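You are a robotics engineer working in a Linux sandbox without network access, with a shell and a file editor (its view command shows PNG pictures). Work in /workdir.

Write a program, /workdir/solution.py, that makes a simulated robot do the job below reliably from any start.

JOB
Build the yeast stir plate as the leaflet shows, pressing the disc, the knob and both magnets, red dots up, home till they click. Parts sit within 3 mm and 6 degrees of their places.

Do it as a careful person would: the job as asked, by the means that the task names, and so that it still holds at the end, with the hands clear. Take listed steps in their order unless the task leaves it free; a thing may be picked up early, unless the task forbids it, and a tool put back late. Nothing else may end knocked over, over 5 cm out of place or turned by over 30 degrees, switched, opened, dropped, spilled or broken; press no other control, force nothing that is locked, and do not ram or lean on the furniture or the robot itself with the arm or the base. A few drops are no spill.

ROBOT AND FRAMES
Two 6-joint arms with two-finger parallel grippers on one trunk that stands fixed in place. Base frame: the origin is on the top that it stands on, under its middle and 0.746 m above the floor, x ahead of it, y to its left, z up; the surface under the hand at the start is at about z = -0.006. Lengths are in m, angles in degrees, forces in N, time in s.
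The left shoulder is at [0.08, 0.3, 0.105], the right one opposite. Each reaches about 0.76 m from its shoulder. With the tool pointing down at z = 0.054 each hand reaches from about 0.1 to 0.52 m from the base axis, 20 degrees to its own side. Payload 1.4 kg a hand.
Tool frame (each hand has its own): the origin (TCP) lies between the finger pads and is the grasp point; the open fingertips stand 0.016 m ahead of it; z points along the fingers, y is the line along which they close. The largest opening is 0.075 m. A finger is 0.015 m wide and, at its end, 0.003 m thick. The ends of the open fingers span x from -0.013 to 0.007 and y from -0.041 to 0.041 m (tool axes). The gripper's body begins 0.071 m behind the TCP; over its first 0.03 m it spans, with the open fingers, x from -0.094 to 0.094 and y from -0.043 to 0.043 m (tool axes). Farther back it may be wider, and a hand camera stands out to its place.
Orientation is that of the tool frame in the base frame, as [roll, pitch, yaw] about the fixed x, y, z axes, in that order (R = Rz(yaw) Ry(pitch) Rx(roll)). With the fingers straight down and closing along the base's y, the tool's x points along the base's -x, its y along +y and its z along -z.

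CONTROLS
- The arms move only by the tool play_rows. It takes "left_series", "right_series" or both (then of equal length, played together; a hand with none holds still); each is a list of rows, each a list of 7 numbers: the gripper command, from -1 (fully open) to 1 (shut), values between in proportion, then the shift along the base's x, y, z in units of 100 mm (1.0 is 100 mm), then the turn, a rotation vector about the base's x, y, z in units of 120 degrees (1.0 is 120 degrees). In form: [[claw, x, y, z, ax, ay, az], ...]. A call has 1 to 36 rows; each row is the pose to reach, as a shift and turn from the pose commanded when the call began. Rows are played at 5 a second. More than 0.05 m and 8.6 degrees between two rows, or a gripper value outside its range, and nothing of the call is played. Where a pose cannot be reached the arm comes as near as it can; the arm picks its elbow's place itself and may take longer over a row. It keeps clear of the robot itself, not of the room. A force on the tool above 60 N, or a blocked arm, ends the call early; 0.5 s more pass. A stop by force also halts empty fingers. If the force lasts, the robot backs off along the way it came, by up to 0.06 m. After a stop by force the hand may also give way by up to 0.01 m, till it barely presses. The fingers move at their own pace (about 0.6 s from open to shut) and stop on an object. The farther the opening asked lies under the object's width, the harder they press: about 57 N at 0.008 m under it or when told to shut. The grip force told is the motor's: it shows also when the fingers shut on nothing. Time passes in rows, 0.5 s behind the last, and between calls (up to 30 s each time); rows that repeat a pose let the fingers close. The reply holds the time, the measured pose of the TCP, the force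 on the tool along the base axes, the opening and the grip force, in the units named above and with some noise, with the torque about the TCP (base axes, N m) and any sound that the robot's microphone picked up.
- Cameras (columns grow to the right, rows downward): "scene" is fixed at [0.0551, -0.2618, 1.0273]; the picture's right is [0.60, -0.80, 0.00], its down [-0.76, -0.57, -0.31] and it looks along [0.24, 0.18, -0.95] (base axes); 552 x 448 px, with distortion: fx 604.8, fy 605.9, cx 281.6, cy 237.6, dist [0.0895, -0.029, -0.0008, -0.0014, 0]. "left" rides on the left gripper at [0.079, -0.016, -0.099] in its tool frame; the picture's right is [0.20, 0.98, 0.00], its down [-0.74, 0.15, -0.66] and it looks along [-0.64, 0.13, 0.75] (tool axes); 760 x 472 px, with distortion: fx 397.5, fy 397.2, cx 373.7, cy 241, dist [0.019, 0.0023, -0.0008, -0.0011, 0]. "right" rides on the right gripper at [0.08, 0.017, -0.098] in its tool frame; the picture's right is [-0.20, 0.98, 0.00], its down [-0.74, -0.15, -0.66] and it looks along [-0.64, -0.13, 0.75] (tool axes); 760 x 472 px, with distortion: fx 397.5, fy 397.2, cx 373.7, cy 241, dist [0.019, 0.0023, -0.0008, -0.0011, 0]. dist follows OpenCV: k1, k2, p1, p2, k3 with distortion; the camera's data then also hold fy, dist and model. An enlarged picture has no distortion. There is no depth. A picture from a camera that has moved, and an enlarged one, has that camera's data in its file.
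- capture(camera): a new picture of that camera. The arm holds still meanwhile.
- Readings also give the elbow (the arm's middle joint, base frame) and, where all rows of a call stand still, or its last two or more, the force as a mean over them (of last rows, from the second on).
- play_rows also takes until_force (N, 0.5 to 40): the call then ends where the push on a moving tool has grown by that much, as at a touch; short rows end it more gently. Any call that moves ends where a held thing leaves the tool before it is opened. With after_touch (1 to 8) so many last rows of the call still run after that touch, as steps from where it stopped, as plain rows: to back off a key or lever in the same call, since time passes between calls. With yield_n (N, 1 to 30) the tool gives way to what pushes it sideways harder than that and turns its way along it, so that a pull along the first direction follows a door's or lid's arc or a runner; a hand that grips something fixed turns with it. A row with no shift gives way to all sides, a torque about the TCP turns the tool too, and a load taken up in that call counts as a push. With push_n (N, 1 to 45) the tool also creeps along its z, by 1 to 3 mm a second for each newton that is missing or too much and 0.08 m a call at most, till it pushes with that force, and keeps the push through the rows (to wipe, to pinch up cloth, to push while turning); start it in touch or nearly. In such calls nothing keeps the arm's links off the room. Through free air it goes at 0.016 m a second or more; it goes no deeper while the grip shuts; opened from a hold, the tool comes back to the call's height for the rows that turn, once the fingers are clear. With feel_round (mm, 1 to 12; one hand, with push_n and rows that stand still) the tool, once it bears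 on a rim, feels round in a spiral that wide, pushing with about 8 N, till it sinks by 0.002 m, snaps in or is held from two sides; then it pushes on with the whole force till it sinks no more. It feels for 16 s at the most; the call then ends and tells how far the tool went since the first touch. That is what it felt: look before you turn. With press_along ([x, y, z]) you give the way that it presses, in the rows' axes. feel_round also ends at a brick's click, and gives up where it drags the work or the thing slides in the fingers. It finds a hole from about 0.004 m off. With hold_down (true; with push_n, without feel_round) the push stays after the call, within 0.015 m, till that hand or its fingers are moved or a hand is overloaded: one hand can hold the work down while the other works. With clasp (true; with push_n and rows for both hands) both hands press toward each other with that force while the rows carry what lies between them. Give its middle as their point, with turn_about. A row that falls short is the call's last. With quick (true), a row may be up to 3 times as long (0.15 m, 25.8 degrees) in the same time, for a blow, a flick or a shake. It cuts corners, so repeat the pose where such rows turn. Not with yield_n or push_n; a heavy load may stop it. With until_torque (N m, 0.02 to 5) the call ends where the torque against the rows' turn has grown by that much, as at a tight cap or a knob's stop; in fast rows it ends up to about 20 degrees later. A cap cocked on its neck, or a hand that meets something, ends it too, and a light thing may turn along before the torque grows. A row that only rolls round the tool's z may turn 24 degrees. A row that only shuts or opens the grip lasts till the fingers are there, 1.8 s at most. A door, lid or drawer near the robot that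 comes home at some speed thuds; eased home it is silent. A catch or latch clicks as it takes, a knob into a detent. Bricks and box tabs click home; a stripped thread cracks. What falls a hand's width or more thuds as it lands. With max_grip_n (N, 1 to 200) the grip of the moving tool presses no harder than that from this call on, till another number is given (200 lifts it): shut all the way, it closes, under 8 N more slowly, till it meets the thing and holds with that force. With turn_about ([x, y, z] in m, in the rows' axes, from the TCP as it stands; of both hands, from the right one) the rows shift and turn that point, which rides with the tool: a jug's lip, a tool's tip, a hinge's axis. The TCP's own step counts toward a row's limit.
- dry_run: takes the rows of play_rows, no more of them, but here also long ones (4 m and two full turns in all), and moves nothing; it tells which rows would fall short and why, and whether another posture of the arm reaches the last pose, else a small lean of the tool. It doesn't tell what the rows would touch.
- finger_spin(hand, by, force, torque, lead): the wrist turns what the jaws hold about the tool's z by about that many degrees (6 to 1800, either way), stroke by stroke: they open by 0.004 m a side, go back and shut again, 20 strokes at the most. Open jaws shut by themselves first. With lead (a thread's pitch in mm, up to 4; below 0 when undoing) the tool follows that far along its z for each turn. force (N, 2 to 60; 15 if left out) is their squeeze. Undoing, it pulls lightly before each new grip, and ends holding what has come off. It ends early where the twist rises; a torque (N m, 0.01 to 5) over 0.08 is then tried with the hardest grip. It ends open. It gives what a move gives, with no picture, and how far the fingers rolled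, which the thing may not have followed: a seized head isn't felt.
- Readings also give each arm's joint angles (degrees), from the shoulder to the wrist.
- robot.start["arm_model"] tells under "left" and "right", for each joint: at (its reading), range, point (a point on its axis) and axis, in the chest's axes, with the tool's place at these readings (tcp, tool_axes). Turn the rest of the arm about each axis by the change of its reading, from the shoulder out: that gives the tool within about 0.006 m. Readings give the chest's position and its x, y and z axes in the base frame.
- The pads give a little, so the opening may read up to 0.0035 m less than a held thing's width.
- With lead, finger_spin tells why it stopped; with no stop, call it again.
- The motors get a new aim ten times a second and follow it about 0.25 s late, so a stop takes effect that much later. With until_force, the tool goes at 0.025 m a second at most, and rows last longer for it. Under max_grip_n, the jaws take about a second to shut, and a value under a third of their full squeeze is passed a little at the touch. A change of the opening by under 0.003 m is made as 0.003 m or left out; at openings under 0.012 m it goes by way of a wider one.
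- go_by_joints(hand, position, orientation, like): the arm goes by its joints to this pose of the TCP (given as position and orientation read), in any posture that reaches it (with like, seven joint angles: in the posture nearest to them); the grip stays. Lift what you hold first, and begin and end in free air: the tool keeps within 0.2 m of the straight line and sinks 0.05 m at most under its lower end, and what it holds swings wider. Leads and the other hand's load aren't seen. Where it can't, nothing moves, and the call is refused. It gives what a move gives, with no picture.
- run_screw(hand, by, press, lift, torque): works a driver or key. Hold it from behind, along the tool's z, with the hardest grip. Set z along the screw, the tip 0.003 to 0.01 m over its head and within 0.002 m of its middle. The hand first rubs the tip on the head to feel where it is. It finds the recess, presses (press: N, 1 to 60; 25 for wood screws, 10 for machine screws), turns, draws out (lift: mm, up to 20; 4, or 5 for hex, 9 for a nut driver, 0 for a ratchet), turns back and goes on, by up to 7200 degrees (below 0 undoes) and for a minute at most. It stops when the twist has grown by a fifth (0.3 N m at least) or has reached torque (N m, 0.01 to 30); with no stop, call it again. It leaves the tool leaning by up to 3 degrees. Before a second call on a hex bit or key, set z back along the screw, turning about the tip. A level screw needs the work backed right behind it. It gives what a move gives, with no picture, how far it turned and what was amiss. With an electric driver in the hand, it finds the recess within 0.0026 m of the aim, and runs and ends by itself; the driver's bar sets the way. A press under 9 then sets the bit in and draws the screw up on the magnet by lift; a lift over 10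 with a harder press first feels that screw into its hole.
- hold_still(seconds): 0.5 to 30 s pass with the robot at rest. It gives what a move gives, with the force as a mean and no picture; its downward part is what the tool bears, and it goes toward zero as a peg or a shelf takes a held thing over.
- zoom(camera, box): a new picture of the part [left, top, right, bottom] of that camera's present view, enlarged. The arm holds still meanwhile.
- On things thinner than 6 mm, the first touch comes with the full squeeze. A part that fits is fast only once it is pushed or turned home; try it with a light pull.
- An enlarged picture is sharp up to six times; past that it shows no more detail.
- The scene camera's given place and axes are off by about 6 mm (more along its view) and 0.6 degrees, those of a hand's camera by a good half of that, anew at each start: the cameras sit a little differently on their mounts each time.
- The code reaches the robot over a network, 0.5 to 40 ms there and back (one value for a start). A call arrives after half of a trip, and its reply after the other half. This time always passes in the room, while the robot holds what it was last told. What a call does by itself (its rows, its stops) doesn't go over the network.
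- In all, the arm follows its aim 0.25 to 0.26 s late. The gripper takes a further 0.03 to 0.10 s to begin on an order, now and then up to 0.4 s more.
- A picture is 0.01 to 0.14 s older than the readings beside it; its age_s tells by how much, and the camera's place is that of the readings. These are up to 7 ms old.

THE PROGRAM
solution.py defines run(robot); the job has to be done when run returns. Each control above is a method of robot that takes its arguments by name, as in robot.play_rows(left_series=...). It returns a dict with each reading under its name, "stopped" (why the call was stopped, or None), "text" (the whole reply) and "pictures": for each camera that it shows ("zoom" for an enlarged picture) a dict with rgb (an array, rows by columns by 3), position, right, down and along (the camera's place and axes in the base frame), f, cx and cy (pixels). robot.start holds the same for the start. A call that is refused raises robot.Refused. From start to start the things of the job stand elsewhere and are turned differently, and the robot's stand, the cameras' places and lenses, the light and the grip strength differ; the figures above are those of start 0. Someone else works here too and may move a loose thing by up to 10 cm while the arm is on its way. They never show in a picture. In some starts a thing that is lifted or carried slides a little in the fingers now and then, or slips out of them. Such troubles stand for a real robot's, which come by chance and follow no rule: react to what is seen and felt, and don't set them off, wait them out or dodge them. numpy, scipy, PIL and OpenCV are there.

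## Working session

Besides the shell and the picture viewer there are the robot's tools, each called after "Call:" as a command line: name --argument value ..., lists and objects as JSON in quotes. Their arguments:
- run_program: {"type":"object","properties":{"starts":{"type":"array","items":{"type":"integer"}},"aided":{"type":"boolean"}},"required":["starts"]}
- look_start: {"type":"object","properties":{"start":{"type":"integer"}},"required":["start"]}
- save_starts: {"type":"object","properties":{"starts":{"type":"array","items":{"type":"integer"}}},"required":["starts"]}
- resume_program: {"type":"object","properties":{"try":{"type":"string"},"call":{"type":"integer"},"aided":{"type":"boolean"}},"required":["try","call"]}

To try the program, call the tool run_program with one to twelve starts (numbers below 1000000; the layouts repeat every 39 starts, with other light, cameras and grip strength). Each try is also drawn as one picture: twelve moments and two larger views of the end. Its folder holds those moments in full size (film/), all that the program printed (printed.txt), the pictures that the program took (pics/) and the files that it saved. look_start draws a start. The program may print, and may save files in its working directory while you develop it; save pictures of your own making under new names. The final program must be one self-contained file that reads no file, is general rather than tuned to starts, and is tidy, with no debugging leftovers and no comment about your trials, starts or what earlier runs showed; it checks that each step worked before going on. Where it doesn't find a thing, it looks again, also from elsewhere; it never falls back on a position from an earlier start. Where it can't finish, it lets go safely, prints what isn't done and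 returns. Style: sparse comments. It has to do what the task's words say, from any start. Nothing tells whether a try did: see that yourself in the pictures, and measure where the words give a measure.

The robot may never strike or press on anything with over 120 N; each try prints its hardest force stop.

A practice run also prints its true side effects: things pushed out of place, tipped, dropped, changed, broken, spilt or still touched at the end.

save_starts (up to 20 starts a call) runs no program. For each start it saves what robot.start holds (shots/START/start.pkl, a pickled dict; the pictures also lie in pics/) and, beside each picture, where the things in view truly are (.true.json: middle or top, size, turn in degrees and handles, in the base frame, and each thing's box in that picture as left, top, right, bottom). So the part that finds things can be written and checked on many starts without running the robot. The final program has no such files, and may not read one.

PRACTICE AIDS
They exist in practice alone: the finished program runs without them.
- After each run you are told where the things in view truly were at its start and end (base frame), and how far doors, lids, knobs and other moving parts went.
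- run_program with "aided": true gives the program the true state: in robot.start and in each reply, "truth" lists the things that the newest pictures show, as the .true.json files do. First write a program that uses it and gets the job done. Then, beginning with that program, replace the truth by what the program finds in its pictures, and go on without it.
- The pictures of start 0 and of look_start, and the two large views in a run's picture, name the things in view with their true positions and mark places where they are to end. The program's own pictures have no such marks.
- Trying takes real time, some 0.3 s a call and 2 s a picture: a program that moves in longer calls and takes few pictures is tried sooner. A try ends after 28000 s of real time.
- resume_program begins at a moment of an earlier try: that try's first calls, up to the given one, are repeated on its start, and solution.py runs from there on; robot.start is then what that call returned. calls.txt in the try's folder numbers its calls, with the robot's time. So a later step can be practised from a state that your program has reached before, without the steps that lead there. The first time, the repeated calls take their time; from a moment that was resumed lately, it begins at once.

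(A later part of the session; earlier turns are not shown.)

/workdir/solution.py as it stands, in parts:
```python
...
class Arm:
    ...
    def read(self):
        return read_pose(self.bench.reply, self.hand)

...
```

```bash
cd /workdir && cat src/j_bench.py src/k_plan.py | grep -v '#D$'
```

```text
# --------------------------------------------------------------- the bench

SHAPES = {"case": case_shape(), "top": top_shape(), "fan": fan_shape(), "block": block_shape(), "board": board_shape(),
          "disc": disc_shape(), "knob": knob_shape(), "magnet": magnet_shape()}

# colour and its height, radii of the coloured core and of a ring without it, share filled, turns to try, least score
Signs = namedtuple("Signs", "cue height core ring fill turns score")
SIGNS = {"case": Signs("slate", 25, 50, (125, 150), 1, range(0, 360, 6), 0.58),
         "top": Signs("white", 10, 45, (100, 120), 1, range(0, 90, 6), 0.6),
         "fan": Signs("black", 12, 22, (52, 66), 1, range(0, 90, 10), 0.62),
         "block": Signs("green", 28, 22, (45, 60), 0.12, range(0, 180, 10), 0.55),
         "board": Signs("green", 3, 16, (40, 50), 0.7, range(0, 360, 10), 0.55),
         "disc": Signs("orange", 10, 16, (34, 44), 1, range(0, 180, 20), 0.65),
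         "knob": Signs("red", 19, 6, (14, 22), 1, range(1), 0.66),
         "magnet": Signs("glint", 8, 5, (14, 22), 0.7, range(0, 360, 10), 0.55)}

UPRIGHT = np.eye(4)
LYING = pose(EZ * MAGNET_RADIUS) @ spin(np.pi / 2, EX) @ pose(-EZ * MAGNET_HEIGHT / 2)
HEADLONG = pose(EZ * MAGNET_HEIGHT) @ spin(np.pi, EX)
IN_BLOCK = pose(EZ * 6 * MM)


def resized(T, scale):
    return pose(T[:3, 3] * scale, T[:3, :3])


class Thing:
    """Something of the kit: on a spot of the table, or carried by another thing or by an arm."""

    def __init__(self, world, kind):
        self.world, self.kind, self.shape = world, kind, SHAPES[kind]
        self.spot, self.rest = None, UPRIGHT
        self.carrier, self.offset = None, None
        self.lost_at, self.hunches = None, []
        self.tries, self.setbacks = 0, 0
        self.missing, self.end_seen, self.clicked, self.fitted = True, False, False, False

    @property
    def T(self):
        if self.holder:
            return self.holder.T @ self.offset
        if self.carrier:
            return self.carrier.T @ resized(self.offset, self.world.scale)
        return self.world.resting(*self.world.x[self.spot], self.rest)

    @property
    def holder(self):
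        return self.carrier if isinstance(self.carrier, Arm) else None

    @property
    def root(self):
        return self.carrier.root if isinstance(self.carrier, Thing) else self

    @property
    def on_table(self):
        return self.root.spot is not None

    @property
    def astray(self):
        return self.rest is not UPRIGHT and self.rest is not LYING

    def stand(self, T, rest=UPRIGHT, shift=50, turn=30):
        flat = T @ inv(resized(rest, self.world.scale))
        self.spot, self.rest = self.world.new_spot(*flat[:2, 3], yaw_of(flat), shift, turn), rest
        self.carrier, self.missing = None, False
        self.lost_at = self.middle() if self.astray else None

    def ride(self, carrier, offset):
        self.spot, self.carrier, self.offset, self.missing = None, carrier, offset, False
        self.rest = self.rest if self.holder else UPRIGHT

    def lose(self):
        self.lost_at = self.middle()
        self.spot, self.carrier, self.missing, self.clicked = None, None, True, False

    def corners(self, T=None):
        return apply(self.T if T is None else T, self.shape.corners * self.world.scale)

    def middle(self):
        return apply(self.T, (self.shape.corners.max(0) + self.shape.corners.min(0)) * self.world.scale / 2)

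    def balls(self, T=None):
        """Balls along its edges, in its carrier's frame or at the given pose."""
        edges = self.shape.samples[::1 + len(self.shape.samples) // 300, :3]
        points = np.vstack([edges, self.shape.corners[ConvexHull(self.shape.corners).vertices]]) * self.world.scale
        return np.column_stack([apply(self.offset if T is None else T, points), np.full(len(points), MM)])


class Bench:
    """The robot, its cameras, and what they have shown of the table."""

    def __init__(self, robot):
        self.robot, self.reply, self.clicks = robot, robot.start, 0
        self.world = World(robot.start)
        self.arms = [Arm(self, hand) for hand in HANDS]
        self.things = [Thing(self.world, kind) for kind in (*SHAPES, "magnet")]
        self.case, self.top, self.fan, self.block, self.board, self.disc, self.knob, *self.magnets = self.things
        self.board.ride(self.block, IN_BLOCK)
        self.no_magnets, self.leaflet, self.leaflet_score = [], None, 0.0
        self.stand = Fixture(self.world, self.world.view("scene", robot.start["pictures"]["scene"]), UPRIGHT)
        self.lenses = {source: View(robot.start["pictures"][source]) for source in ("scene", *HANDS)}
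        self.palettes = {source: Palette() for source in ("zoom", *self.lenses)}

    def take(self, reply):
        self.reply = {**self.reply, **reply}
        heard = "".join(re.findall("heard.*", reply["text"]))
        self.clicks += len(re.findall("click|snap", heard)) - heard.count("pop")
        return reply

    def riders(self, thing):
        """The things that sit on this one, with their poses in its frame."""
        direct = [(other, other.offset) for other in self.things if other.carrier is thing]
        return direct + [(upper, T @ offset) for other, T in direct for upper, offset in self.riders(other)]

    def body(self, thing, unchecked=True):
        return thing.shape.joined([(other.shape, T) for other, T in self.riders(thing) if unchecked or other.fitted])

    def obstacles(self, arm=None, without=()):
        """What stands in the way: exactly, or roughly and with more margin for an arm that travels."""
        rough = arm is not None
        found = stand_obstacles(self.stand.T)
        found += [Obstacle(self.leaflet.corners(), (30 if rough else 12) * MM), Obstacle(self.leaflet.wall(), 15 * MM)]
        for thing in self.things:
            if thing.on_table and thing not in without:
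                solids = None if rough else moved_solids(thing.T, thing.shape.solids, self.world.scale)
                found.append(Obstacle(thing.corners(), 4 * MM if rough else MM, solids))
        if rough:
            found.append(Obstacle(box_corners(-2, 2, -2, 2, -1, self.world.table), 20 * MM))
            found += [Obstacle(hull, 20 * MM) for hull in arm_hulls(arm.other.hand, arm.other.joints, arm.other.width)]
        return found

    # pictures

    def view(self, source, picture, enlarged=False):
        """A picture with the hulls of the robot and a mask of the pixels that they leave free."""
        view = self.world.view(source, picture)
        view.hulls, view.palette = [], self.palettes["zoom" if enlarged else source]
        for arm in self.arms:
            view.hulls += hand_hulls(arm.T, arm.width) if arm.hand == source else arm_hulls(arm.hand, arm.joints, arm.width)
        view.mask = open_mask(view, view.hulls)
        view.robot = [hull_planes(hull, 0.5 * MM) for hull in view.hulls]
        return view

    def cues(self, view):
        view.cues = view.cues or view.palette.cues(view)
        return view.cues

    def cue(self, view, colour):
        return lambda uv: self.cues(view)(uv)[colour]

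    def overview(self, source):
        return self.view(source, self.take(self.robot.capture(camera=source))["pictures"][source])

    def close_up(self, arm, points, border=6 * MM):
        lens = self.lenses[arm.hand]
        lens.T = arm.T @ self.world.mount(arm.hand)
        uv = lens.project((points[:, None] + box_corners(-1, 1, -1, 1, 0, 0)[::2] * border).reshape(-1, 3))
        uv = np.clip(uv, 0, lens.size)
        half = lens.size / 2 * np.clip((np.ptp(uv, axis=0) / lens.size).max(), 1 / 5, 0.95)
        middle = np.clip((uv.min(0) + uv.max(0)) / 2, half, lens.size - half)
        box = [*(middle - half).tolist(), *(middle + half).tolist()]
        return self.view(arm.hand, self.take(self.robot.zoom(camera=arm.hand, box=box))["pictures"]["zoom"], True)

    def mosaic(self):
        w, h = self.lenses["scene"].size.tolist()
        boxes = [[w * u, h * v, w * (u + 0.35), h * (v + 0.35)] for v in (0, 0.325, 0.65) for u in (0, 0.325, 0.65)]
        tiles = [self.take(self.robot.zoom(camera="scene", box=box))["pictures"]["zoom"] for box in boxes]
        return self.view("scene", stitched(tiles), True)

    def others(self, thing):
        own = [thing] + [other for other, _ in self.riders(thing)]
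        return [other for other in self.things
                if other not in own and not other.root.missing and (other.on_table or other.root.carrier)]

    def blockers(self, view, thing):
        solids = view.robot + [hull_planes(self.leaflet.corners())]
        for other in self.others(thing):
            solids += moved_solids(other.T, other.shape.solids, self.world.scale)
        return solids

    def bare_mask(self, view, thing):
        """Pixels that show the table, unless this thing is there."""
        hulls = [self.leaflet.corners()]
        hulls += [foot.corners for foot in stand_obstacles(self.stand.T) if thing.missing and foot.corners[:, 2].max() < 0.2]
        points = view.on_plane(np.mgrid[:view.size[0]:4, :view.size[1]:4].T, self.world.table)
        sideways, back, _ = apply(inv(self.leaflet.T), points).transpose(2, 0, 1)
        in_front = cv2.resize(((np.abs(sideways) < 0.66) & (back < 0.07)).astype(np.uint8), view.mask.shape[::-1])
        return view.mask & in_front & open_mask(view, hulls + [other.corners() for other in self.others(thing)])

    # getting to know the cameras

    def learn_leaflet(self, view):
        place, score = find_leaflet(view, view.mask, self.world.table)
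        score -= 0.15 * (view.source != "scene")
        if score > max(self.leaflet_score - 0.1, 0.5):
            self.leaflet, self.leaflet_score = Leaflet(self.world, view, *place), score

    def learn_colours(self, view):
        view.palette.learn(view, view.mask, self.leaflet.corners(), self.world.table)

    def learn_mount(self, arm, view):
        """Finds out from the fingers in its picture how a hand's camera sits."""
        fingers, tool = finger_shape(arm.width), arm.T
        shifts = level_shifts(10 * MM, MM, np.arange(-6, 7, 3) * MM) @ view.T[:3, :3].T
        fits = [fit_shape([view], fingers, T, 1, leeway(3, 0.35), anchor=tool)
                for T in [tool] + search_shape(view, fingers, [tool], 1, shifts, MM)]
        best = max(fits, key=lambda fit: fit.score)
        if best.score > 0.65:
            self.note(view, best)
        return best.score > 0.65

    def learn_stand(self, view):
        """Finds out from the robot's feet in its picture how the scene camera sits."""
        fit = sight(view, stand_shape(), np.eye(4), 1, np.linalg.inv(leeway(12, 0.6))[:6, :6], view.robot)
        if fit.score > 0.6 and fit.count > 60:
            self.note(view, fit)
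            self.stand = Fixture(self.world, view, UPRIGHT)

    def note(self, view, fit, thing=None):
        self.world.note(view, fit, *((thing.spot, thing.rest) if thing else ()))
        self.world.solve()
        before, view.T = view.T, self.world.camera(view.source, view.given)
        change = view.T @ inv(before)
        view.robot = moved_solids(change, view.robot)
        return view.T @ resized(inv(before) @ fit.T, self.world.scale / fit.scale)

    # finding things

    def share_in_sight(self, view, thing, T=None):
        T, shape = thing.T if T is None else T, thing.shape
        if view.focal[0] * MM < 0.6 * norm(T[:3, 3] - view.T[:3, 3]):
            return 0.0
        points = apply(T, np.vstack([shape.samples[::3, :3], shape.corners[::3]]) * self.world.scale)
        seen = view.inside(view.project(points), 4) & ((points - view.T[:3, 3]) @ view.T[:3, 2] > 0.03)
        return float((seen & ~hidden(self.blockers(view, thing), points, view.T[:3, 3])).mean())

    def convincing(self, view, thing, fit, blockers, count):
        signs, body = SIGNS[thing.kind], self.body(thing)
        paint = max(painted_share(view, self.cue(view, SIGNS[member.kind].cue), body, apply(T, member.shape.paint), fit, blockers)
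                    for member, T in [(thing, UPRIGHT)] + self.riders(thing))
        needed = signs.score if paint > 0.35 else signs.score + (0.2 if thing.missing else 0.12)
        return fit.score > needed and fit.count > count * min(len(thing.shape.samples), 700)

    def confirm(self, view, thing):
        """Looks for a thing of the table where it should be; returns its pose as this view shows it, or None."""
        spread = self.world.expected_spread(view, thing.spot, thing.rest)
        if thing.kind == "magnet":
            radius = float(np.clip(3 * np.sqrt(spread[0, 0] + spread[1, 1]), 8 * MM, 30 * MM))
            return self.sight_magnet(view, thing, thing.middle(), radius)
        blockers, wider = self.blockers(view, thing), 4 * spread + np.linalg.inv(leeway(3, 1))[:6, :6]
        for spread, unchecked in [(spread, True), (wider, True)] + [(spread, False)] * (thing is self.case):
            fit = sight(view, self.body(thing, unchecked), thing.T, self.world.scale, spread, blockers)
            if self.convincing(view, thing, fit, blockers, 0.1):
                break
        else:
            return None
        misfit = np.concatenate(gap(thing.T, fit.T))
        if misfit @ np.linalg.solve(spread + np.linalg.inv(leeway(1, 1))[:6, :6], misfit) > 30:
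            thing.stand(fit.T, thing.rest)
        return self.accept(view, thing, fit)

    def accept(self, view, thing, fit):
        thing.missing = False
        return self.note(view, fit, thing)

    def sight_magnet(self, view, magnet, middle, radius, least=0.55):
        """Tries all the ways in which a magnet can rest near that place."""
        world, known = self.world, not magnet.missing
        rests = [(LYING, yaw) for yaw in np.radians(np.arange(0, 360, 10))]
        rests += [(rest, world.x[magnet.spot][2] if known else 0) for rest in (UPRIGHT, HEADLONG)]
        poses = [world.resting(*middle[:2], yaw, rest) for rest, yaw in rests]
        scores, rays = map(np.array, zip(*match_magnet(view, self.cues(view), self.bare_mask(view, magnet), poses,
                                                       world.scale, radius)))
        scores[-1] -= 0.1
        if known:
            scores += [(0.06 if magnet.end_seen else 0.03) * T[:3, 2] @ magnet.T[:3, 2] for T in poses]

        def by_colour(k):
            centre = apply(poses[k], EZ * world.scale * MAGNET_HEIGHT / 2)
            information = leeway(1000, 8 if k < 36 else 100)
            information[:3, :3] += (np.eye(3) - np.outer(rays[k], rays[k])) / (0.7 * MM) ** 2
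            weighted = rays[k] / np.array([radius, radius, 3 * MM]) ** 2
            place = view.T[:3, 3] + rays[k] * (weighted @ (centre - view.T[:3, 3])) / (weighted @ rays[k])
            return Fit(shifted(poses[k], place - centre), world.scale, information=information)

        def reversed_pose(T):
            pivot = pose(apply(T, EZ * world.scale * MAGNET_HEIGHT / 2))
            return pivot @ spin(np.pi) @ inv(pivot) @ T

        def likelihood(T):
< truncated lines 293-480 >
...:
    """How awkward it is to come straight down to this tool pose; infinite where it can't be done."""
    joints, margin = [], 1.0
    for height in (0, hover):
        q = solve_joints(arm.hand, shifted(T, height * EZ))
        if joint_margin(q) < -5 * DEG:
            return np.inf
        joints.append(q)
        motors = arm.motor_angles(q)
        margin = min(margin, joint_margin(motors))
        from_pole = np.linalg.norm(link_balls(arm.hand, motors)[:, :2], axis=1).min()
        if from_pole < 0.11 or any(norm((motors - q) * [2, 1, 1, 1, 1, 0.5]) < 20 * DEG for q in arm.barred):
            return np.inf
    gripper = moved_balls(T, hand_balls(arm.hand, opening))
    apart = np.linalg.norm(gripper[:, :2] - ARM_BASE[arm.other.hand][:2], axis=1).min()
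    if margin < 2 * DEG or apart < 0.12 or (gripper[:, 2] - gripper[:, 3]).min() < arm.world.table:
        return np.inf
    room = ROOMY
    for t in (0, 0.25, 1):
        room = min(room, arm.room(joints[0] + t * (joints[1] - joints[0]), opening, obstacles))
        if room < 0:
            return np.inf
    cramped = ramp(room, 8 * MM, 0) + ramp(apart, 0.25, 0.12) + ramp(apply(T, -WRIST_TO_TCP)[0], 0.17, 0.12)
    return float(ramp(margin, 14 * DEG, 0) + 1.5 * cramped)


def cheapest(moves, extra):
    """The move with the least cost once the extra cost is added, or None."""
    best = None
    for move in sorted(moves, key=lambda m: m.cost):
        if best and move.cost >= best.cost - 0.05:
            break
        cost = move.cost + extra(move)
        if cost < (best.cost if best else np.inf):
            best = move._replace(cost=cost)
    return best


def feasible(moves, extra):
    priced = (move._replace(cost=move.cost + extra(move)) for move in moves)
    return [move for move in priced if np.isfinite(move.cost)]


class Planner:
    """Chooses arm, grip and, where no grip serves both ends of a move, a stop on the table."""

    def __init__(self, bench):
        self.bench, self.world = bench, bench.world
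        self.random, self.jitter = np.random.default_rng(0), 0.0
        self.footing = []

    def moves(self, some_grips, goal=None):
        return [Move(grip.cost + self.jitter * self.random.random(), arm, grip, goal)
                for arm in self.bench.arms for grip in some_grips]

    def taking(self, thing, T=None):
        """The cost of taking the thing at that pose, for each move."""
        T, obstacles = thing.T if T is None else T, self.bench.obstacles(without=[thing])
        return lambda move, at=T: effort(move.arm, at @ move.grip.G, move.grip.wide, obstacles)

    def starts(self, thing, some_grips):
        if thing.holder:
            return [Move(0, thing.holder, thing.holder.grip, None)]
        return feasible(self.moves(some_grips), self.taking(thing))

    def parent(self, part):
        return getattr(self.bench, SEATS[part.kind].parent)

    def seats(self, part):
        """The free poses at which the part belongs, in its parent's frame."""
        seat, parent = SEATS[part.kind], self.parent(part)
        taken = [other.offset[:3, 3] for other in self.bench.things if other.carrier is parent and other is not part]
        square_up = -yaw_of(parent.offset) if part.kind == "disc" else 0
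        return [pose(np.array(place) * MM) @ spin(square_up + 2 * np.pi * k / seat.ways)
                for place in seat.places for k in range(seat.ways)
                if all(norm(np.array(place) * MM - other) > 8 * MM for other in taken)]

    def seating(self, part, some_grips, case_pose=None):
        """The moves that can end with the part in its seat, with the case where it is or at another pose."""
        bench, scale = self.bench, self.world.scale
        base, obstacles = self.parent(part).T, bench.obstacles(without=[part])
        if case_pose is not None:
            base, body = case_pose @ inv(bench.case.T) @ base, bench.body(bench.case)
            obstacles = bench.obstacles(without=[part] + [t for t in bench.things if t.root is bench.case])
            obstacles.append(Obstacle(apply(case_pose, body.corners * scale), MM, moved_solids(case_pose, body.solids, scale)))
        hover = (SEATS[part.kind].entry + 25) * MM
        moves = [move for seat in self.seats(part) for move in self.moves(some_grips, seat)]
        if part is bench.top:  # it hides all of the case but a console beside the fingers
            moves = [move._replace(cost=move.cost + 4 * abs((move.goal @ move.grip.G)[0, 1])) for move in moves]
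        return feasible(moves, lambda move: effort(
            move.arm, base @ resized(move.goal, scale) @ move.grip.G, move.grip.width + 2 * MM, obstacles, hover))

    def direct(self, part):
        """The best move that takes the part from where it is to its seat, and all that can end there."""
        endings = self.seating(part, grips(part, UPRIGHT))
        endings = [move for move in endings if abs(move.grip.G[2, 0]) < 0.5 or part.kind == "board"] or endings
        if part.kind in ROUND:
            best = {}
            for move in sorted(endings, key=lambda m: -m.cost):
                best[move.arm, round(move.grip.G[2, 0], 2)] = move
            endings = [move._replace(grip=move.grip._replace(G=spin(a) @ move.grip.G), goal=move.goal @ spin(-a))
                       for move in best.values() for a in np.radians(np.arange(0, 360, 15))]
        return part.rest is UPRIGHT and cheapest(endings, self.taking(part)), endings

    def going_on(self, part):
        """The best way to its seat for a part that is already held."""
        grip = part.holder.grip._replace(G=inv(part.offset))
        turns = np.radians(np.arange(0, 360, 15 if part.kind in ROUND else 360))
        endings = [move._replace(goal=move.goal @ spin(a)) for a in turns
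                   for move in self.seating(part, [grip._replace(G=spin(a) @ grip.G)]) if move.arm is part.holder]
        return min(endings, key=lambda move: move.cost, default=None)

    def stops(self, thing, rest, turns):
        """Free poses on the table for the thing, the nearest and roomiest first."""
        bench, here = self.bench, thing.middle()
        self.footing += [other.middle()[:2] for other in bench.things if other.on_table and other.kind != "magnet"]
        before_leaflet = apply(bench.leaflet.T, box_corners(-0.38, 0.38, -0.38, 0, 0, 0))
        edges = hull_planes(np.vstack([self.footing, before_leaflet[:, :2]]))
        places = table_grid(0.02, 0)[5:30, 10:-10, :2].reshape(-1, 2) + self.random.random(2) * 0.02
        places = places[(places @ edges[:, :2].T + edges[:, 2]).max(1) < 0.02]
        obstacles = [Obstacle(o.corners, o.margin) for o in bench.obstacles(without=[thing] + [t for t, _ in bench.riders(thing)])]
        radius = np.ptp(thing.shape.corners[:, :2], axis=0).min() / 2
        rooms = np.array([clearance(obstacles, np.array([[x, y, self.world.table + 5 * MM, radius]]), 0.07) for x, y in places])
        costs = 3 * np.linalg.norm(places - here[:2], axis=1) + ramp(rooms, 0.07, 0)
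        now = yaw_of(thing.T @ inv(thing.rest))
        order = sorted((cost + 0.3 * abs(wrap(turn)), *place, now + turn)
                       for cost, place, room in zip(costs, places, rooms) if room > 12 * MM for turn in turns)
        balls = thing.balls(np.eye(4))
        for cost, x, y, yaw in order:
            T = self.world.resting(x, y, yaw, rest)
            yield cost, T, lambda at=T: clearance(obstacles, moved_balls(at, balls)) > 10 * MM

    def transfer(self, thing, some_grips, arms, sequel, rest=None, step=30):
        """The best move to a stop on the table within reach of one of the arms; sequel prices what follows there."""
        taking, starts = self.taking(thing), self.starts(thing, some_grips)
        if not starts:
            return None
        found, began = [], time.process_time()
        for cost, T, free in self.stops(thing, thing.rest if rest is None else rest, np.radians(np.arange(0, 360, step))):
            spans = {arm: norm((T[:3, 3] - ARM_BASE[arm.hand])[:2]) for arm in self.bench.arms}
            if not any(0.17 < spans[arm] < 0.44 for arm in arms) or not any(spans[move.arm] < 0.6 for move in starts):
                continue
            move = free() and cheapest(starts, lambda m: taking(m, T))
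            cost += move.cost + sequel(T) if move else np.inf
            if np.isfinite(cost):
                found.append(move._replace(cost=cost, goal=T))
            if len(found) >= 25 or time.process_time() - began > (5 if found else 40):
                break
        return min(found, key=lambda m: m.cost, default=None)

    def price(self, moves, extra):
        best = cheapest(moves, extra)
        return best.cost if best else np.inf

    def handing_over(self, part, endings):
        taking = self.taking(part)
        return self.transfer(part, grips(part, part.rest), {move.arm for move in endings},
                             lambda T: self.price(endings, lambda move: taking(move, T)))

    def setting_down(self, thing):
        if thing.astray:
            return self.righting(thing)
        return self.transfer(thing, [], [thing.holder], lambda T: 0)

    def righting(self, thing):
        """The move that sets a fallen thing on the table as nearly upright as the wrist allows."""
        from_above = [grip for grip in salvaging_grips(thing) if (thing.T @ grip.G)[2, 2] < -0.55]
        starts, obstacles, options = self.starts(thing, from_above), self.bench.obstacles(without=[thing]), []

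        def closing_in(move):
            T, (_, width, wide, _) = thing.T @ move.grip.G, move.grip
            stages = ((HOVER, wide), (18 * MM, wide), (9 * MM, wide), (0, (width + wide) / 2), (0, width))
            return abs(T[2, 1]) + max(effort(move.arm, above(T, height), opening, obstacles, 0) for height, opening in stages)

        for move in starts if thing.holder else feasible(starts, closing_in):
            G = move.grip.G
            tilt = np.arctan2(-G[2, 0], -G[2, 2])
            for k, limits in enumerate(((-24, 35), (-32, 45), (-40, 55))):
                turned = spin(tilt - np.clip(tilt, *np.radians(limits)), G[:3, 1])
                lean = np.arccos(min(turned[2, 2], 1)) / DEG
                rest = pose(-apply(turned, thing.shape.corners)[:, 2].min() * EZ) @ turned
                options.append((move.cost + k + lean / 12, move.grip, rest))
        options.sort(key=lambda option: option[0])
        moves = (self.transfer(thing, [grip], self.bench.arms, lambda T: 0, rest) for _, grip, rest in options[:8])
        return next(filter(None, moves), None)

    def pressing(self, part):
        return cheapest(self.moves(presses(part)), self.taking(part))

    def dragging(self, part):
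        """The stroke of the fingertips, hooked over a rim, that slides a part toward easy reach; its goal is the shift."""
        T, here, moves = part.T, part.middle(), []
        obstacles = self.bench.obstacles(without=[part])
        middle = np.append(here[:2], self.world.table + min(1.4 * (here[2] - self.world.table), 13 * MM))

        def awkward(point):
            return 30 * min(max(abs(norm((point - base)[:2]) - 0.33) - 0.1, 0) for base in ARM_BASE.values())

        for heading in np.radians(np.arange(0, 360, 15)):
            way, room, strokes = rot(EZ * heading) @ EX, ROOMY, []
            for length in np.arange(1, 7) * 0.02:
                room = clearance(obstacles, part.balls(shifted(T, length * way)), room)
                if room > 5 * MM and length > 0.03 and awkward(here + length * way) <= max(awkward(here) - 0.5, 0):
                    strokes.append((awkward(here + length * way) + ramp(room, ROOMY, 0) + 3 * length, length))
            rim = 25 * MM * self.world.scale if part.kind == "top" else ((part.corners() - here) @ way).min()
            for (cost, length), arm, slope, roll, inset in itertools.product(
                    sorted(strokes)[:2], [arm for arm in self.bench.arms if norm(here - ARM_BASE[arm.hand]) < 0.85],
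                    (0, 20, 35, 44, *range(50, 76, 3)), (0, -20, 20, -35, 35, -50, 50, -65, 65, -90, 90), (0, 20)):
                touch = middle + (rim + (inset - 5 - 10 * np.cos(slope * DEG) ** 2) * MM) * way
                moves.append(Move(cost + (slope + 0.15 * abs(roll)) / 25 + inset / 7 + 0.3 * self.jitter * self.random.random(),
                                  arm, (touch, slope, roll), length * way))

        def stroke(move):
            start = fingertip_at(move.arm.hand, *move.grip)
            beyond = shifted(start, 10 * MM * unit(here - ARM_BASE[move.arm.hand]))
            cost = effort(move.arm, start, 0, obstacles, 25 * MM) + 3 * (solve_joints(move.arm.hand, beyond) is None)
            return cost + (effort(move.arm, shifted(start, move.goal), 0, obstacles) if np.isfinite(cost) else 0)

        move = cheapest(moves, lambda move: stroke(move) / 4)
        return move and move._replace(grip=Grip(inv(T) @ fingertip_at(move.arm.hand, *move.grip), 0, 0, 0))

    def raising(self, magnet, endings):
        """The move that leaves a lying magnet nearly upright, or else one to where that can be done."""
        lean = 17 * DEG
        leaning = pose(EZ * 5.2 * MM * np.sin(lean)) @ spin(lean, EX)
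        taking, slanted = self.taking(magnet), raising_grips(magnet)

        def afterwards(T):
            return min(self.price(endings, lambda move: taking(move, pose(T[:3, 3] * [1, 1, 0] + self.world.table * EZ))), 3)

        for arms in ({move.arm for move in endings}, self.bench.arms):
            move = self.transfer(magnet, slanted, arms, afterwards, leaning)
            if move:
                return move, UPRIGHT
        options = self.moves(slanted)
        return self.transfer(magnet, grips(magnet, LYING), self.bench.arms,
                             lambda T: self.price(options, lambda move: taking(move, T))), LYING

    def case_cost(self, T):
        """How awkward the case is to work in at this pose."""
        spans = np.array([np.linalg.norm(apply(T, [(0, 0, 0), (0, -0.092, 0)])[:, :2] - base[:2], axis=1)
                          for base in ARM_BASE.values()])
        strain = np.maximum(ramp(spans, np.array([0.41, 0.45]), np.array([0.47, 0.53])), ramp(spans, 0.19, 0.15)).max(1)
        return float(4 * strain.min() + 0.7 * strain.max())

    def shifting_case(self, part):
        """The move that brings the case to where this part can be put in."""
        case, takes = self.bench.case, self.starts(part, grips(part, part.rest))

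        def afterwards(T):
            if part.kind != "board":
                return self.case_cost(T)
            endings = self.seating(part, [move.grip for move in takes], T)
            return self.case_cost(T) + min((end.cost + take.cost for end in endings for take in takes
                                            if end.arm is take.arm and end.grip is take.grip), default=np.inf)

        return self.transfer(case, grips(case, UPRIGHT), self.bench.arms, afterwards, step=20)
```

```bash
cd /workdir && cat > tmp/lint.py <<'EOF'
import ast, builtins, symtable, re, collections
src=open('/workdir/solution.py').read(); tree=ast.parse(src)
top=symtable.symtable(src,'s','exec')
defined={s.get_name() for s in top.get_symbols() if s.is_assigned() or s.is_imported() or s.is_namespace()}
def walk(t):
    for s in t.get_symbols():
        if s.is_global() and s.is_referenced() and s.get_name() not in defined and not hasattr(builtins,s.get_name()): print('undefined',t.get_name(),s.get_name())
    for c in t.get_children(): walk(c)
walk(top)
loads=collections.Counter(n.id for n in ast.walk(tree) if isinstance(n,ast.Name) and isinstance(n.ctx,ast.Load))
attrs=collections.Counter(n.attr for n in ast.walk(tree) if isinstance(n,ast.Attribute) and isinstance(n.ctx,ast.Load))
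print('unused top', [d for d in defined if not loads[d]])
print('unused methods',[f.name for c in ast.walk(tree) if isinstance(c,ast.ClassDef) for f in c.body if isinstance(f,ast.FunctionDef) and not attrs[f.name] and not f.name.startswith('__')])
print('unused attrs',{n.attr for n in ast.walk(tree) if isinstance(n,ast.Attribute) and isinstance(n.ctx,ast.Store) and not attrs[n.attr]})
for f in ast.walk(tree):
    if isinstance(f,ast.FunctionDef):
        L={n.id for n in ast.walk(f) if isinstance(n,ast.Name) and isinstance(n.ctx,ast.Load)}
        S={n.id for n in ast.walk(f) if isinstance(n,ast.Name) and isinstance(n.ctx,ast.Store)}|{a.arg for a in f.args.args}
        u=S-L-{'_','self'}
        if u: print('unused local',f.name,u)
EOF
python tmp/lint.py; grep -n '.\{121,\}' src/[a-w]_*.py | grep -v '#D$'; head -40 solution.py
```

```text
unused top ['run', 'scaled', 'joints_from_reading']
unused methods []
unused attrs set()
src/d_fit.py:124:    maps = np.stack([cv2.GaussianBlur(cv2.dilate(clear * np.cos(heading - k * np.pi / 8) ** 12, np.ones((3, 3))), (0, 0), 0.8)
src/f_room.py:6:FINGER_SECTIONS = np.array([(16.4, -6, 2.5), (10, -13, 4), (-2, -25, 7), (-17, -42, 16), (-24, -50, 20), (-40, -88, 27)])
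src/f_room.py:105:        plates = [box_corners(x - a, x + a, y - b, y + b, -0.02, z) for a, b, z in ((0.045, 0.11, 0), (0.036, 0.1, 0.012))]
src/h_arm.py:128:        q = solve_joints(self.hand, self.aim, stretch=True) + np.cross(axes, apply(T, PAD) - points) @ force / JOINT_SPRINGS
src/h_arm.py:167:        levels = sorted(itertools.product(*(np.flatnonzero(room > wanted) for room in rooms)), key=lambda p: sum(p) + 0.1 * max(p))
src/h_arm.py:169:        ways += [(pair, share, fold) for share, fold in ((0.35, TUCKED), (0.8, TUCKED), (1, DRAWN_IN)) for pair in levels[:40:5]]
src/h_arm.py:170:        ways += [(pair, 1, np.radians([0, *angles, 0, 0])) for angles in itertools.product((-10, -35, 10), (10, -10, -30), (80, 55))
src/i_spot.py:76:            return {"green": green, "grey": grey, "slate": grey * ramp(light, 0.5, 0.3), "white": grey * ramp(light, -0.1, 0.2),
src/i_spot.py:77:                    "black": ramp(light, -0.25, -0.55) * (1 - green), "red": ramp(redness, 0.4, 0.6), "redness": redness,
src/i_spot.py:152:    grey = (root > 0) * (np.abs(hit[..., 2] - MAGNET_HEIGHT / 2) < 7.2 * MM) * np.maximum(ramp(mirrored, -0.15, 0.15), 0.3)
src/i_spot.py:185:        near = np.maximum(score - 0.97 * top, 0) * (np.hypot(*(np.indices(score.shape) - np.array([v, u])[:, None, None])) < 6)
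src/i_spot.py:209:            starts += search_shape(other, shape, [T], scale, np.arange(-30, 41, 3)[:, None] * MM * ray / ray[2], grid, best=1)
src/j_bench.py:142:            view.hulls += hand_hulls(arm.T, arm.width) if arm.hand == source else arm_hulls(arm.hand, arm.joints, arm.width)
src/j_bench.py:187:        hulls += [foot.corners for foot in stand_obstacles(self.stand.T) if thing.missing and foot.corners[:, 2].max() < 0.2]
src/j_bench.py:245:        paint = max(painted_share(view, self.cue(view, SIGNS[member.kind].cue), body, apply(T, member.shape.paint), fit, blockers)
src/j_bench.py:319:        magnet.end_seen |= fit.score > 0 and self.dot_shown(view, fit.T) > min(self.dot_shown(view, reversed_pose(fit.T)), 0)
src/j_bench.py:328:        fit = max((fit_shape([view], magnet.shape, pivot @ spin(turn * DEG) @ inv(pivot) @ T, self.world.scale, stiffness,
src/j_bench.py:374:        solids = [solid for other in self.others(thing) for solid in moved_solids(other.T, other.shape.solids, world.scale)]
src/j_bench.py:395:                if share > (0.95 if thing.kind == "magnet" else 0.55) and self.confirm(view, thing) is None and share > 0.9:
src/k_plan.py:43:    return [grip_at((0, 0, tip * s), yaw, tilt, width * s, 9, cost) for yaw in range(0, 360, step) for tilt, cost in tilts]
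src/k_plan.py:60:        "fan": (10, (0, -12, 12, -22, 22), 90), "disc": (7, (0,), 15), "knob": (10, (0,), 15), "magnet": (5, (0,), 30)}[thing.kind]
src/k_plan.py:69:    return [grip_at((0, 0, top), yaw, tilt, 0, 0, abs(tilt) / 10) for yaw in range(0, 360, 15) for tilt in (0, 10, -10, 20)]
src/k_plan.py:175:            obstacles.append(Obstacle(apply(case_pose, body.corners * scale), MM, moved_solids(case_pose, body.solids, scale)))
src/k_plan.py:211:        obstacles = [Obstacle(o.corners, o.margin) for o in bench.obstacles(without=[thing] + [t for t, _ in bench.riders(thing)])]
src/k_plan.py:213:        rooms = np.array([clearance(obstacles, np.array([[x, y, self.world.table + 5 * MM, radius]]), 0.07) for x, y in places])
src/k_plan.py:229:        for cost, T, free in self.stops(thing, thing.rest if rest is None else rest, np.radians(np.arange(0, 360, step))):
src/k_plan.py:264:            return abs(T[2, 1]) + max(effort(move.arm, above(T, height), opening, obstacles, 0) for height, opening in stages)
src/k_plan.py:283:        """The stroke of the fingertips, hooked over a rim, that slides a part toward easy reach; its goal is the shift."""
src/k_plan.py:302:                moves.append(Move(cost + (slope + 0.15 * abs(roll)) / 25 + inset / 7 + 0.3 * self.jitter * self.random.random(),
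src/k_plan.py:322:            return min(self.price(endings, lambda move: taking(move, pose(T[:3, 3] * [1, 1, 0] + self.world.table * EZ))), 3)
src/l_look.py:76:            marks = sorted((thing.middle() for thing in (bench.case, bench.top, bench.fan, bench.block) if not thing.missing),
src/l_look.py:89:        views = [self.bench.close_up(arm, point[None], 45 * MM + size / 2) for side, slope in ((0, 12), (-90, 25), (90, 25))
src/l_look.py:102:        move = self.go(self.vantage([arm for arm in self.bench.arms if not arm.load], point, 0.28, lambda ray: 3 * ray[2]))
src/l_look.py:129:            T = bench.confirm(bench.close_up(arm, apply(thing.T, bench.body(thing).corners * self.world.scale), border), thing)
src/m_handle.py:55:        fits = [(fit_shape([view], shape, shifted(square, axes @ step * MM), scale, stiffness, blockers, reaches), -0.1 * (step[2] < 0))
src/m_handle.py:146:        """Lowers the tool toward the pose till it bears on something, with most care above the mouth; returns what is left."""
src/m_handle.py:158:        """Rubs the part round on what it bears on, wider and then harder, till it sinks to that height over its seat."""
src/m_handle.py:239:        starts = [shifted(home, h * MM * EZ) for h in (0, 4, 8)] + [home @ spin(lean, EX) for lean in (-play, play) if play]
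src/n_job.py:50:            part.fitted = part.clicked or proud < (2.2 + 0.7 * pressed) * MM and (pressed == 2 or not SEATS[part.kind].clicks)
src/n_job.py:124:        return min((part for part in left if part.kind == left[0].kind), key=lambda part: part.setbacks // 2, default=None)
import copy
import itertools
import re
import time
from collections import namedtuple
from contextlib import suppress
from functools import partial

import cv2
import numpy as np
from scipy import ndimage, optimize
from scipy.spatial import ConvexHull
from scipy.spatial.distance import cdist
from scipy.spatial.transform import Rotation

MM = 1e-3
DEG = np.pi / 180
EX, EY, EZ = np.eye(3)
HANDS = ("left", "right")


# ---------------------------------------------------------------- geometry

def unit(v):
    v = np.asarray(v, float)
    return v / np.maximum(np.linalg.norm(v, axis=-1, keepdims=True), 1e-12)


def norm(v):
    return float(np.linalg.norm(v))


def rot(vector):
    return cv2.Rodrigues(np.asarray(vector, float).reshape(3, 1))[0]


def rotvec(R):
    return Rotation.from_matrix(R).as_rotvec()
```

```bash
cd /workdir && cp solution.py tmp/before.py && grep -n "def scaled" -A4 src/*.py; grep -n "def joints_from_reading" -A8 src/*.py; cat > tmp/wrap.py <<'EOF'
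import glob, io, tokenize
for path in sorted(glob.glob('/workdir/src/[a-w]_*.py')):
    text=open(path).read(); lines=text.split('\n')
    stack=[]; cands={}
    toks=list(tokenize.generate_tokens(io.StringIO(text).readline))
    for i,t in enumerate(toks):
        r,c=t.start
        if t.type==tokenize.OP and t.string in '([{': stack.append((r,c))
        elif t.type==tokenize.OP and t.string in ')]}': stack.pop()
        if stack and i and toks[i-1].end[0]==r:
            st=stack[:-1] if t.string in '([{' and t.type==tokenize.OP else stack
            if not st: continue
            prev=toks[i-1]
            rank=0 if t.string=='for' else 0.3 if t.string=='if' else 0.5 if prev.string==',' else 0.8 if t.string in('+','*') and prev.end[1]<c and prev.string!=',' else None
            if rank is not None: cands.setdefault(r,[]).append((len(st)+rank,c,st[-1][1]+1))
    for r in range(len(lines),0,-1):
        l=lines[r-1]
        if len(l)<=120 or l.endswith('#D'): continue
        ok=[(k,-c,ind) for k,c,ind in cands.get(r,[]) if c<=120 and ind+len(l)-c<=120 and c>ind+12]
        if not ok or l.count('(')+l.count('[')>l.count(')')+l.count(']'): print('MANUAL',path[13:],r,l); continue
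        k,c,ind=min(ok); lines[r-1]=l[:-c].rstrip()+'\n'+' '*ind+l[-c:]
        print(lines[r-1])
    open(path,'w').write('\n'.join(lines))
EOF
cp -r src tmp/src_bak; python tmp/wrap.py
```

```text
src/d_fit.py:5:def scaled(T, scale):
src/d_fit.py-6-    return T @ np.diag([scale, scale, scale, 1])
src/d_fit.py-7-
src/d_fit.py-8-
src/d_fit.py-9-def tones(view):
src/a_kin.py:110:def joints_from_reading(hand, angles):
src/a_kin.py-111-    q = np.radians(np.array(angles)[[0, 1, 3, 4, 5, 6]] - [0, 0, 90, 0, 90, 0])
src/a_kin.py-112-    return q * [-1, 1, 1, 1, -1, -1] if hand == "left" else q
src/a_kin.py-113-
src/a_kin.py-114-
src/a_kin.py-115-def read_pose(reply, hand):
src/a_kin.py-116-    return pose(reply[hand + "_position"],
src/a_kin.py-117-                Rotation.from_euler("xyz", reply[hand + "_orientation"], degrees=True).as_matrix())
src/a_kin.py-118-
MANUAL d_fit.py 124     maps = np.stack([cv2.GaussianBlur(cv2.dilate(clear * np.cos(heading - k * np.pi / 8) ** 12, np.ones((3, 3))), (0, 0), 0.8)
        plates = [box_corners(x - a, x + a, y - b, y + b, -0.02, z)
                  for a, b, z in ((0.045, 0.11, 0), (0.036, 0.1, 0.012))]
FINGER_SECTIONS = np.array([(16.4, -6, 2.5), (10, -13, 4), (-2, -25, 7), (-17, -42, 16), (-24, -50, 20),
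                            (-40, -88, 27)])
MANUAL h_arm.py 170         ways += [(pair, 1, np.radians([0, *angles, 0, 0])) for angles in itertools.product((-10, -35, 10), (10, -10, -30), (80, 55))
        ways += [(pair, share, fold) for share, fold in ((0.35, TUCKED), (0.8, TUCKED), (1, DRAWN_IN))
                 for pair in levels[:40:5]]
        levels = sorted(itertools.product(*(np.flatnonzero(room > wanted) for room in rooms)),
                        key=lambda p: sum(p) + 0.1 * max(p))
        q = solve_joints(self.hand, self.aim,
                         stretch=True) + np.cross(axes, apply(T, PAD) - points) @ force / JOINT_SPRINGS
            starts += search_shape(other, shape, [T], scale, np.arange(-30, 41, 3)[:, None] * MM * ray / ray[2], grid,
                                   best=1)
        near = np.maximum(score - 0.97 * top,
                          0) * (np.hypot(*(np.indices(score.shape) - np.array([v, u])[:, None, None])) < 6)
    grey = (root > 0) * (np.abs(hit[..., 2] - MAGNET_HEIGHT / 2) < 7.2 * MM) * np.maximum(ramp(mirrored, -0.15, 0.15),
                                                                                          0.3)
                    "black": ramp(light, -0.25, -0.55) * (1 - green), "red": ramp(redness, 0.4, 0.6),
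                    "redness": redness,
            return {"green": green, "grey": grey, "slate": grey * ramp(light, 0.5, 0.3),
                    "white": grey * ramp(light, -0.1, 0.2),
MANUAL j_bench.py 395                 if share > (0.95 if thing.kind == "magnet" else 0.55) and self.confirm(view, thing) is None and share > 0.9:
        solids = [solid for other in self.others(thing)
                  for solid in moved_solids(other.T, other.shape.solids, world.scale)]
MANUAL j_bench.py 328         fit = max((fit_shape([view], magnet.shape, pivot @ spin(turn * DEG) @ inv(pivot) @ T, self.world.scale, stiffness,
MANUAL j_bench.py 319         magnet.end_seen |= fit.score > 0 and self.dot_shown(view, fit.T) > min(self.dot_shown(view, reversed_pose(fit.T)), 0)
MANUAL j_bench.py 245         paint = max(painted_share(view, self.cue(view, SIGNS[member.kind].cue), body, apply(T, member.shape.paint), fit, blockers)
        hulls += [foot.corners
                  for foot in stand_obstacles(self.stand.T) if thing.missing and foot.corners[:, 2].max() < 0.2]
            view.hulls += hand_hulls(arm.T, arm.width) if arm.hand == source else arm_hulls(arm.hand, arm.joints,
                                                                                            arm.width)
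            return min(self.price(endings, lambda move: taking(move, pose(T[:3, 3] * [1, 1, 0] + self.world.table
                                                                          * EZ))), 3)
MANUAL k_plan.py 302                 moves.append(Move(cost + (slope + 0.15 * abs(roll)) / 25 + inset / 7 + 0.3 * self.jitter * self.random.random(),
MANUAL k_plan.py 283         """The stroke of the fingertips, hooked over a rim, that slides a part toward easy reach; its goal is the shift."""
            return abs(T[2, 1]) + max(effort(move.arm, above(T, height), opening, obstacles, 0)
                                      for height, opening in stages)
        for cost, T, free in self.stops(thing, thing.rest
                                        if rest is None else rest, np.radians(np.arange(0, 360, step))):
        rooms = np.array([clearance(obstacles, np.array([[x, y, self.world.table + 5 * MM, radius]]), 0.07)
                          for x, y in places])
        obstacles = [Obstacle(o.corners, o.margin)
                     for o in bench.obstacles(without=[thing] + [t for t, _ in bench.riders(thing)])]
            obstacles.append(Obstacle(apply(case_pose, body.corners * scale), MM,
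                                      moved_solids(case_pose, body.solids, scale)))
    return [grip_at((0, 0, top), yaw, tilt, 0, 0, abs(tilt) / 10) for yaw in range(0, 360, 15)
            for tilt in (0, 10, -10, 20)]
        "fan": (10, (0, -12, 12, -22, 22), 90), "disc": (7, (0,), 15), "knob": (10, (0,), 15),
                                                      "magnet": (5, (0,), 30)}[thing.kind]
    return [grip_at((0, 0, tip * s), yaw, tilt, width * s, 9, cost) for yaw in range(0, 360, step)
            for tilt, cost in tilts]
            T = bench.confirm(bench.close_up(arm, apply(thing.T, bench.body(thing).corners * self.world.scale),
                                             border), thing)
        move = self.go(self.vantage([arm for arm in self.bench.arms if not arm.load], point, 0.28,
                                    lambda ray: 3 * ray[2]))
MANUAL l_look.py 89         views = [self.bench.close_up(arm, point[None], 45 * MM + size / 2) for side, slope in ((0, 12), (-90, 25), (90, 25))
MANUAL l_look.py 76             marks = sorted((thing.middle() for thing in (bench.case, bench.top, bench.fan, bench.block) if not thing.missing),
        starts = [shifted(home, h * MM * EZ) for h in (0, 4, 8)] + [home @ spin(lean, EX)
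                                                                    for lean in (-play, play) if play]
MANUAL m_handle.py 158         """Rubs the part round on what it bears on, wider and then harder, till it sinks to that height over its seat."""
MANUAL m_handle.py 146         """Lowers the tool toward the pose till it bears on something, with most care above the mouth; returns what is left."""
MANUAL m_handle.py 55         fits = [(fit_shape([view], shape, shifted(square, axes @ step * MM), scale, stiffness, blockers, reaches), -0.1 * (step[2] < 0))
        return min((part for part in left if part.kind == left[0].kind), key=lambda part: part.setbacks // 2,
                   default=None)
MANUAL n_job.py 50             part.fitted = part.clicked or proud < (2.2 + 0.7 * pressed) * MM and (pressed == 2 or not SEATS[part.kind].clicks)
```

```bash
cd /workdir && cp tmp/src_bak/*.py src/ && p(){ echo "--$1"; sed -n "$2p" src/$1; }; p d_fit.py 123,126; p h_arm.py 170,171; p i_spot.py 76,79; p j_bench.py 245,246; p j_bench.py 312,332; p j_bench.py 388,400; p k_plan.py 58,62; p k_plan.py 302,303; p l_look.py 74,92; p l_look.py 124,134
```

```text
--d_fit.py
    clear = excess / (excess + 2.5) * (slope / (cv2.dilate(slope, np.ones((3, 3))) + 1e-9))
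    maps = np.stack([cv2.GaussianBlur(cv2.dilate(clear * np.cos(heading - k * np.pi / 8) ** 12, np.ones((3, 3))), (0, 0), 0.8)
                     for k in range(8)])
    maps -= 0.5 * maps.mean(0)
--h_arm.py
        ways += [(pair, 1, np.radians([0, *angles, 0, 0])) for angles in itertools.product((-10, -35, 10), (10, -10, -30), (80, 55))
                 for pair in levels[::len(levels) // 3 + 1] + levels[-1:]]
--i_spot.py
            return {"green": green, "grey": grey, "slate": grey * ramp(light, 0.5, 0.3), "white": grey * ramp(light, -0.1, 0.2),
                    "black": ramp(light, -0.25, -0.55) * (1 - green), "red": ramp(redness, 0.4, 0.6), "redness": redness,
                    "orange": ramp(red - wood_tint[0], 0.08, 0.18) * ramp(red - blue, 0.55, 0.75),
                    "glint": np.maximum(grey, ramp(redness, 0.4, 0.6))}
--j_bench.py
        paint = max(painted_share(view, self.cue(view, SIGNS[member.kind].cue), body, apply(T, member.shape.paint), fit, blockers)
                    for member, T in [(thing, UPRIGHT)] + self.riders(thing))
--j_bench.py
        if fit.score and k < 36 and likelihood(reversed_pose(fit.T)) > likelihood(fit.T):
            fit = self.outline_magnet(view, magnet, reversed_pose(fit.T), rays[k])
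        if scores[k] < least and not fit.score:
            return None
        if not known or fit.T[:3, 2] @ magnet.T[:3, 2] < 0.9 or norm(gap(fit.T, magnet.T)[0]) > 7 * MM:
            magnet.stand(fit.T, rests[k][0])
            magnet.end_seen = False
        magnet.end_seen |= fit.score > 0 and self.dot_shown(view, fit.T) > min(self.dot_shown(view, reversed_pose(fit.T)), 0)
        return self.accept(view, magnet, fit)

    def outline_magnet(self, view, magnet, T, ray):
        """Refines a magnet's pose by its edges, which also tell its distance."""
        turns = (0, -9, 9) if abs(T[2, 2]) < 0.5 else (0,)
        stiffness = leeway(1, np.array([0.7, 0.7, 1 + turns[-1]]))
        stiffness[:3, :3] = np.linalg.inv(np.eye(3) * (2 * MM) ** 2 + np.outer(ray, ray) * (3 * MM / ray[2]) ** 2)
        pivot, blockers = pose(apply(T, 10 * MM * EZ)), self.blockers(view, magnet)
        fit = max((fit_shape([view], magnet.shape, pivot @ spin(turn * DEG) @ inv(pivot) @ T, self.world.scale, stiffness,
                             blockers, (2, 1, 0.5)) for turn in turns), key=lambda f: f.score)
        dbg_fit(self, view, magnet, fit, blockers, gap(T, fit.T)[0] / MM, gap(T, fit.T)[1] / DEG)  #D
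        return fit

--j_bench.py
    def register(self, view):
        """Brings all that a wide picture shows into the books."""
        dbg("register", view.source)  #D
        self.learn_colours(view)
        for thing in self.loose():
            if thing.spot is not None and not (thing.missing and thing.kind == "magnet"):
                share = self.share_in_sight(view, thing)
                if share > (0.95 if thing.kind == "magnet" else 0.55) and self.confirm(view, thing) is None and share > 0.9:
                    thing.missing = True
        for thing in self.loose():
            if thing.missing:
                self.discover(view, thing)
        dbg_state(self)  #D
--k_plan.py
        return usual
    width, (height, offsets, step) = usual[0].width, {
        "fan": (10, (0, -12, 12, -22, 22), 90), "disc": (7, (0,), 15), "knob": (10, (0,), 15), "magnet": (5, (0,), 30)}[thing.kind]
    return [Grip(spin(yaw * DEG) @ pose(np.array([offset, 0, height]) * s, pointing_down(0, tilt * DEG)) @ pose(-PAD),
                 width, min(width + 2 * slack * MM, OPEN), abs(offset) / 40 + (9 - slack) / 5)
--k_plan.py
                moves.append(Move(cost + (slope + 0.15 * abs(roll)) / 25 + inset / 7 + 0.3 * self.jitter * self.random.random(),
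                                  arm, (touch, slope, roll), length * way))
--l_look.py
        bench, base = self.bench, ARM_BASE[arm.hand]
        for k, (side, slope) in enumerate(((0, 25), (-70, 30), (70, 20), (15, 50))):
            marks = sorted((thing.middle() for thing in (bench.case, bench.top, bench.fan, bench.block) if not thing.missing),
                           key=lambda point: abs(norm(point - base) - 0.35))
            point = marks[k % len(marks[:2])] if marks else np.array([0.35, base[1] / 2, 0])
            if self.look_from(arm, point, 0.3, side, slope):
                bench.register(bench.overview(arm.hand))
        arm.set_opening(25 * MM)
        bench.learn_mount(arm, bench.close_up(arm, apply(arm.T, finger_shape(arm.width).corners)))

    def seek_fallen(self, thing, place):
        """Looks from three sides at a place where the thing may lie anyhow."""
        point = np.append(place[:2], self.world.table + 32 * MM)
        arm = min(self.bench.arms, key=lambda arm: abs(norm(point - ARM_BASE[arm.hand]) - 0.35) + bool(arm.load))
        size = np.ptp(thing.shape.corners, axis=0).max()
        views = [self.bench.close_up(arm, point[None], 45 * MM + size / 2) for side, slope in ((0, 12), (-90, 25), (90, 25))
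                 if self.look_from(arm, point, 0.2 + size / 2, side + 20 * thing.setbacks, slope)]
        if len(views) > 1:
            self.bench.discover_fallen(views, thing, point)
--l_look.py

    def check(self, arm, thing):
        """The pose of a thing of the table as this arm's camera shows it from where it is."""
        bench = self.bench
        for border in (15 * MM, 40 * MM):
            T = bench.confirm(bench.close_up(arm, apply(thing.T, bench.body(thing).corners * self.world.scale), border), thing)
            if T is not None:
                return T
        doubtful = thing.kind == "magnet" and not thing.end_seen
        if doubtful:
            bench.no_magnets.append(thing.middle())
```

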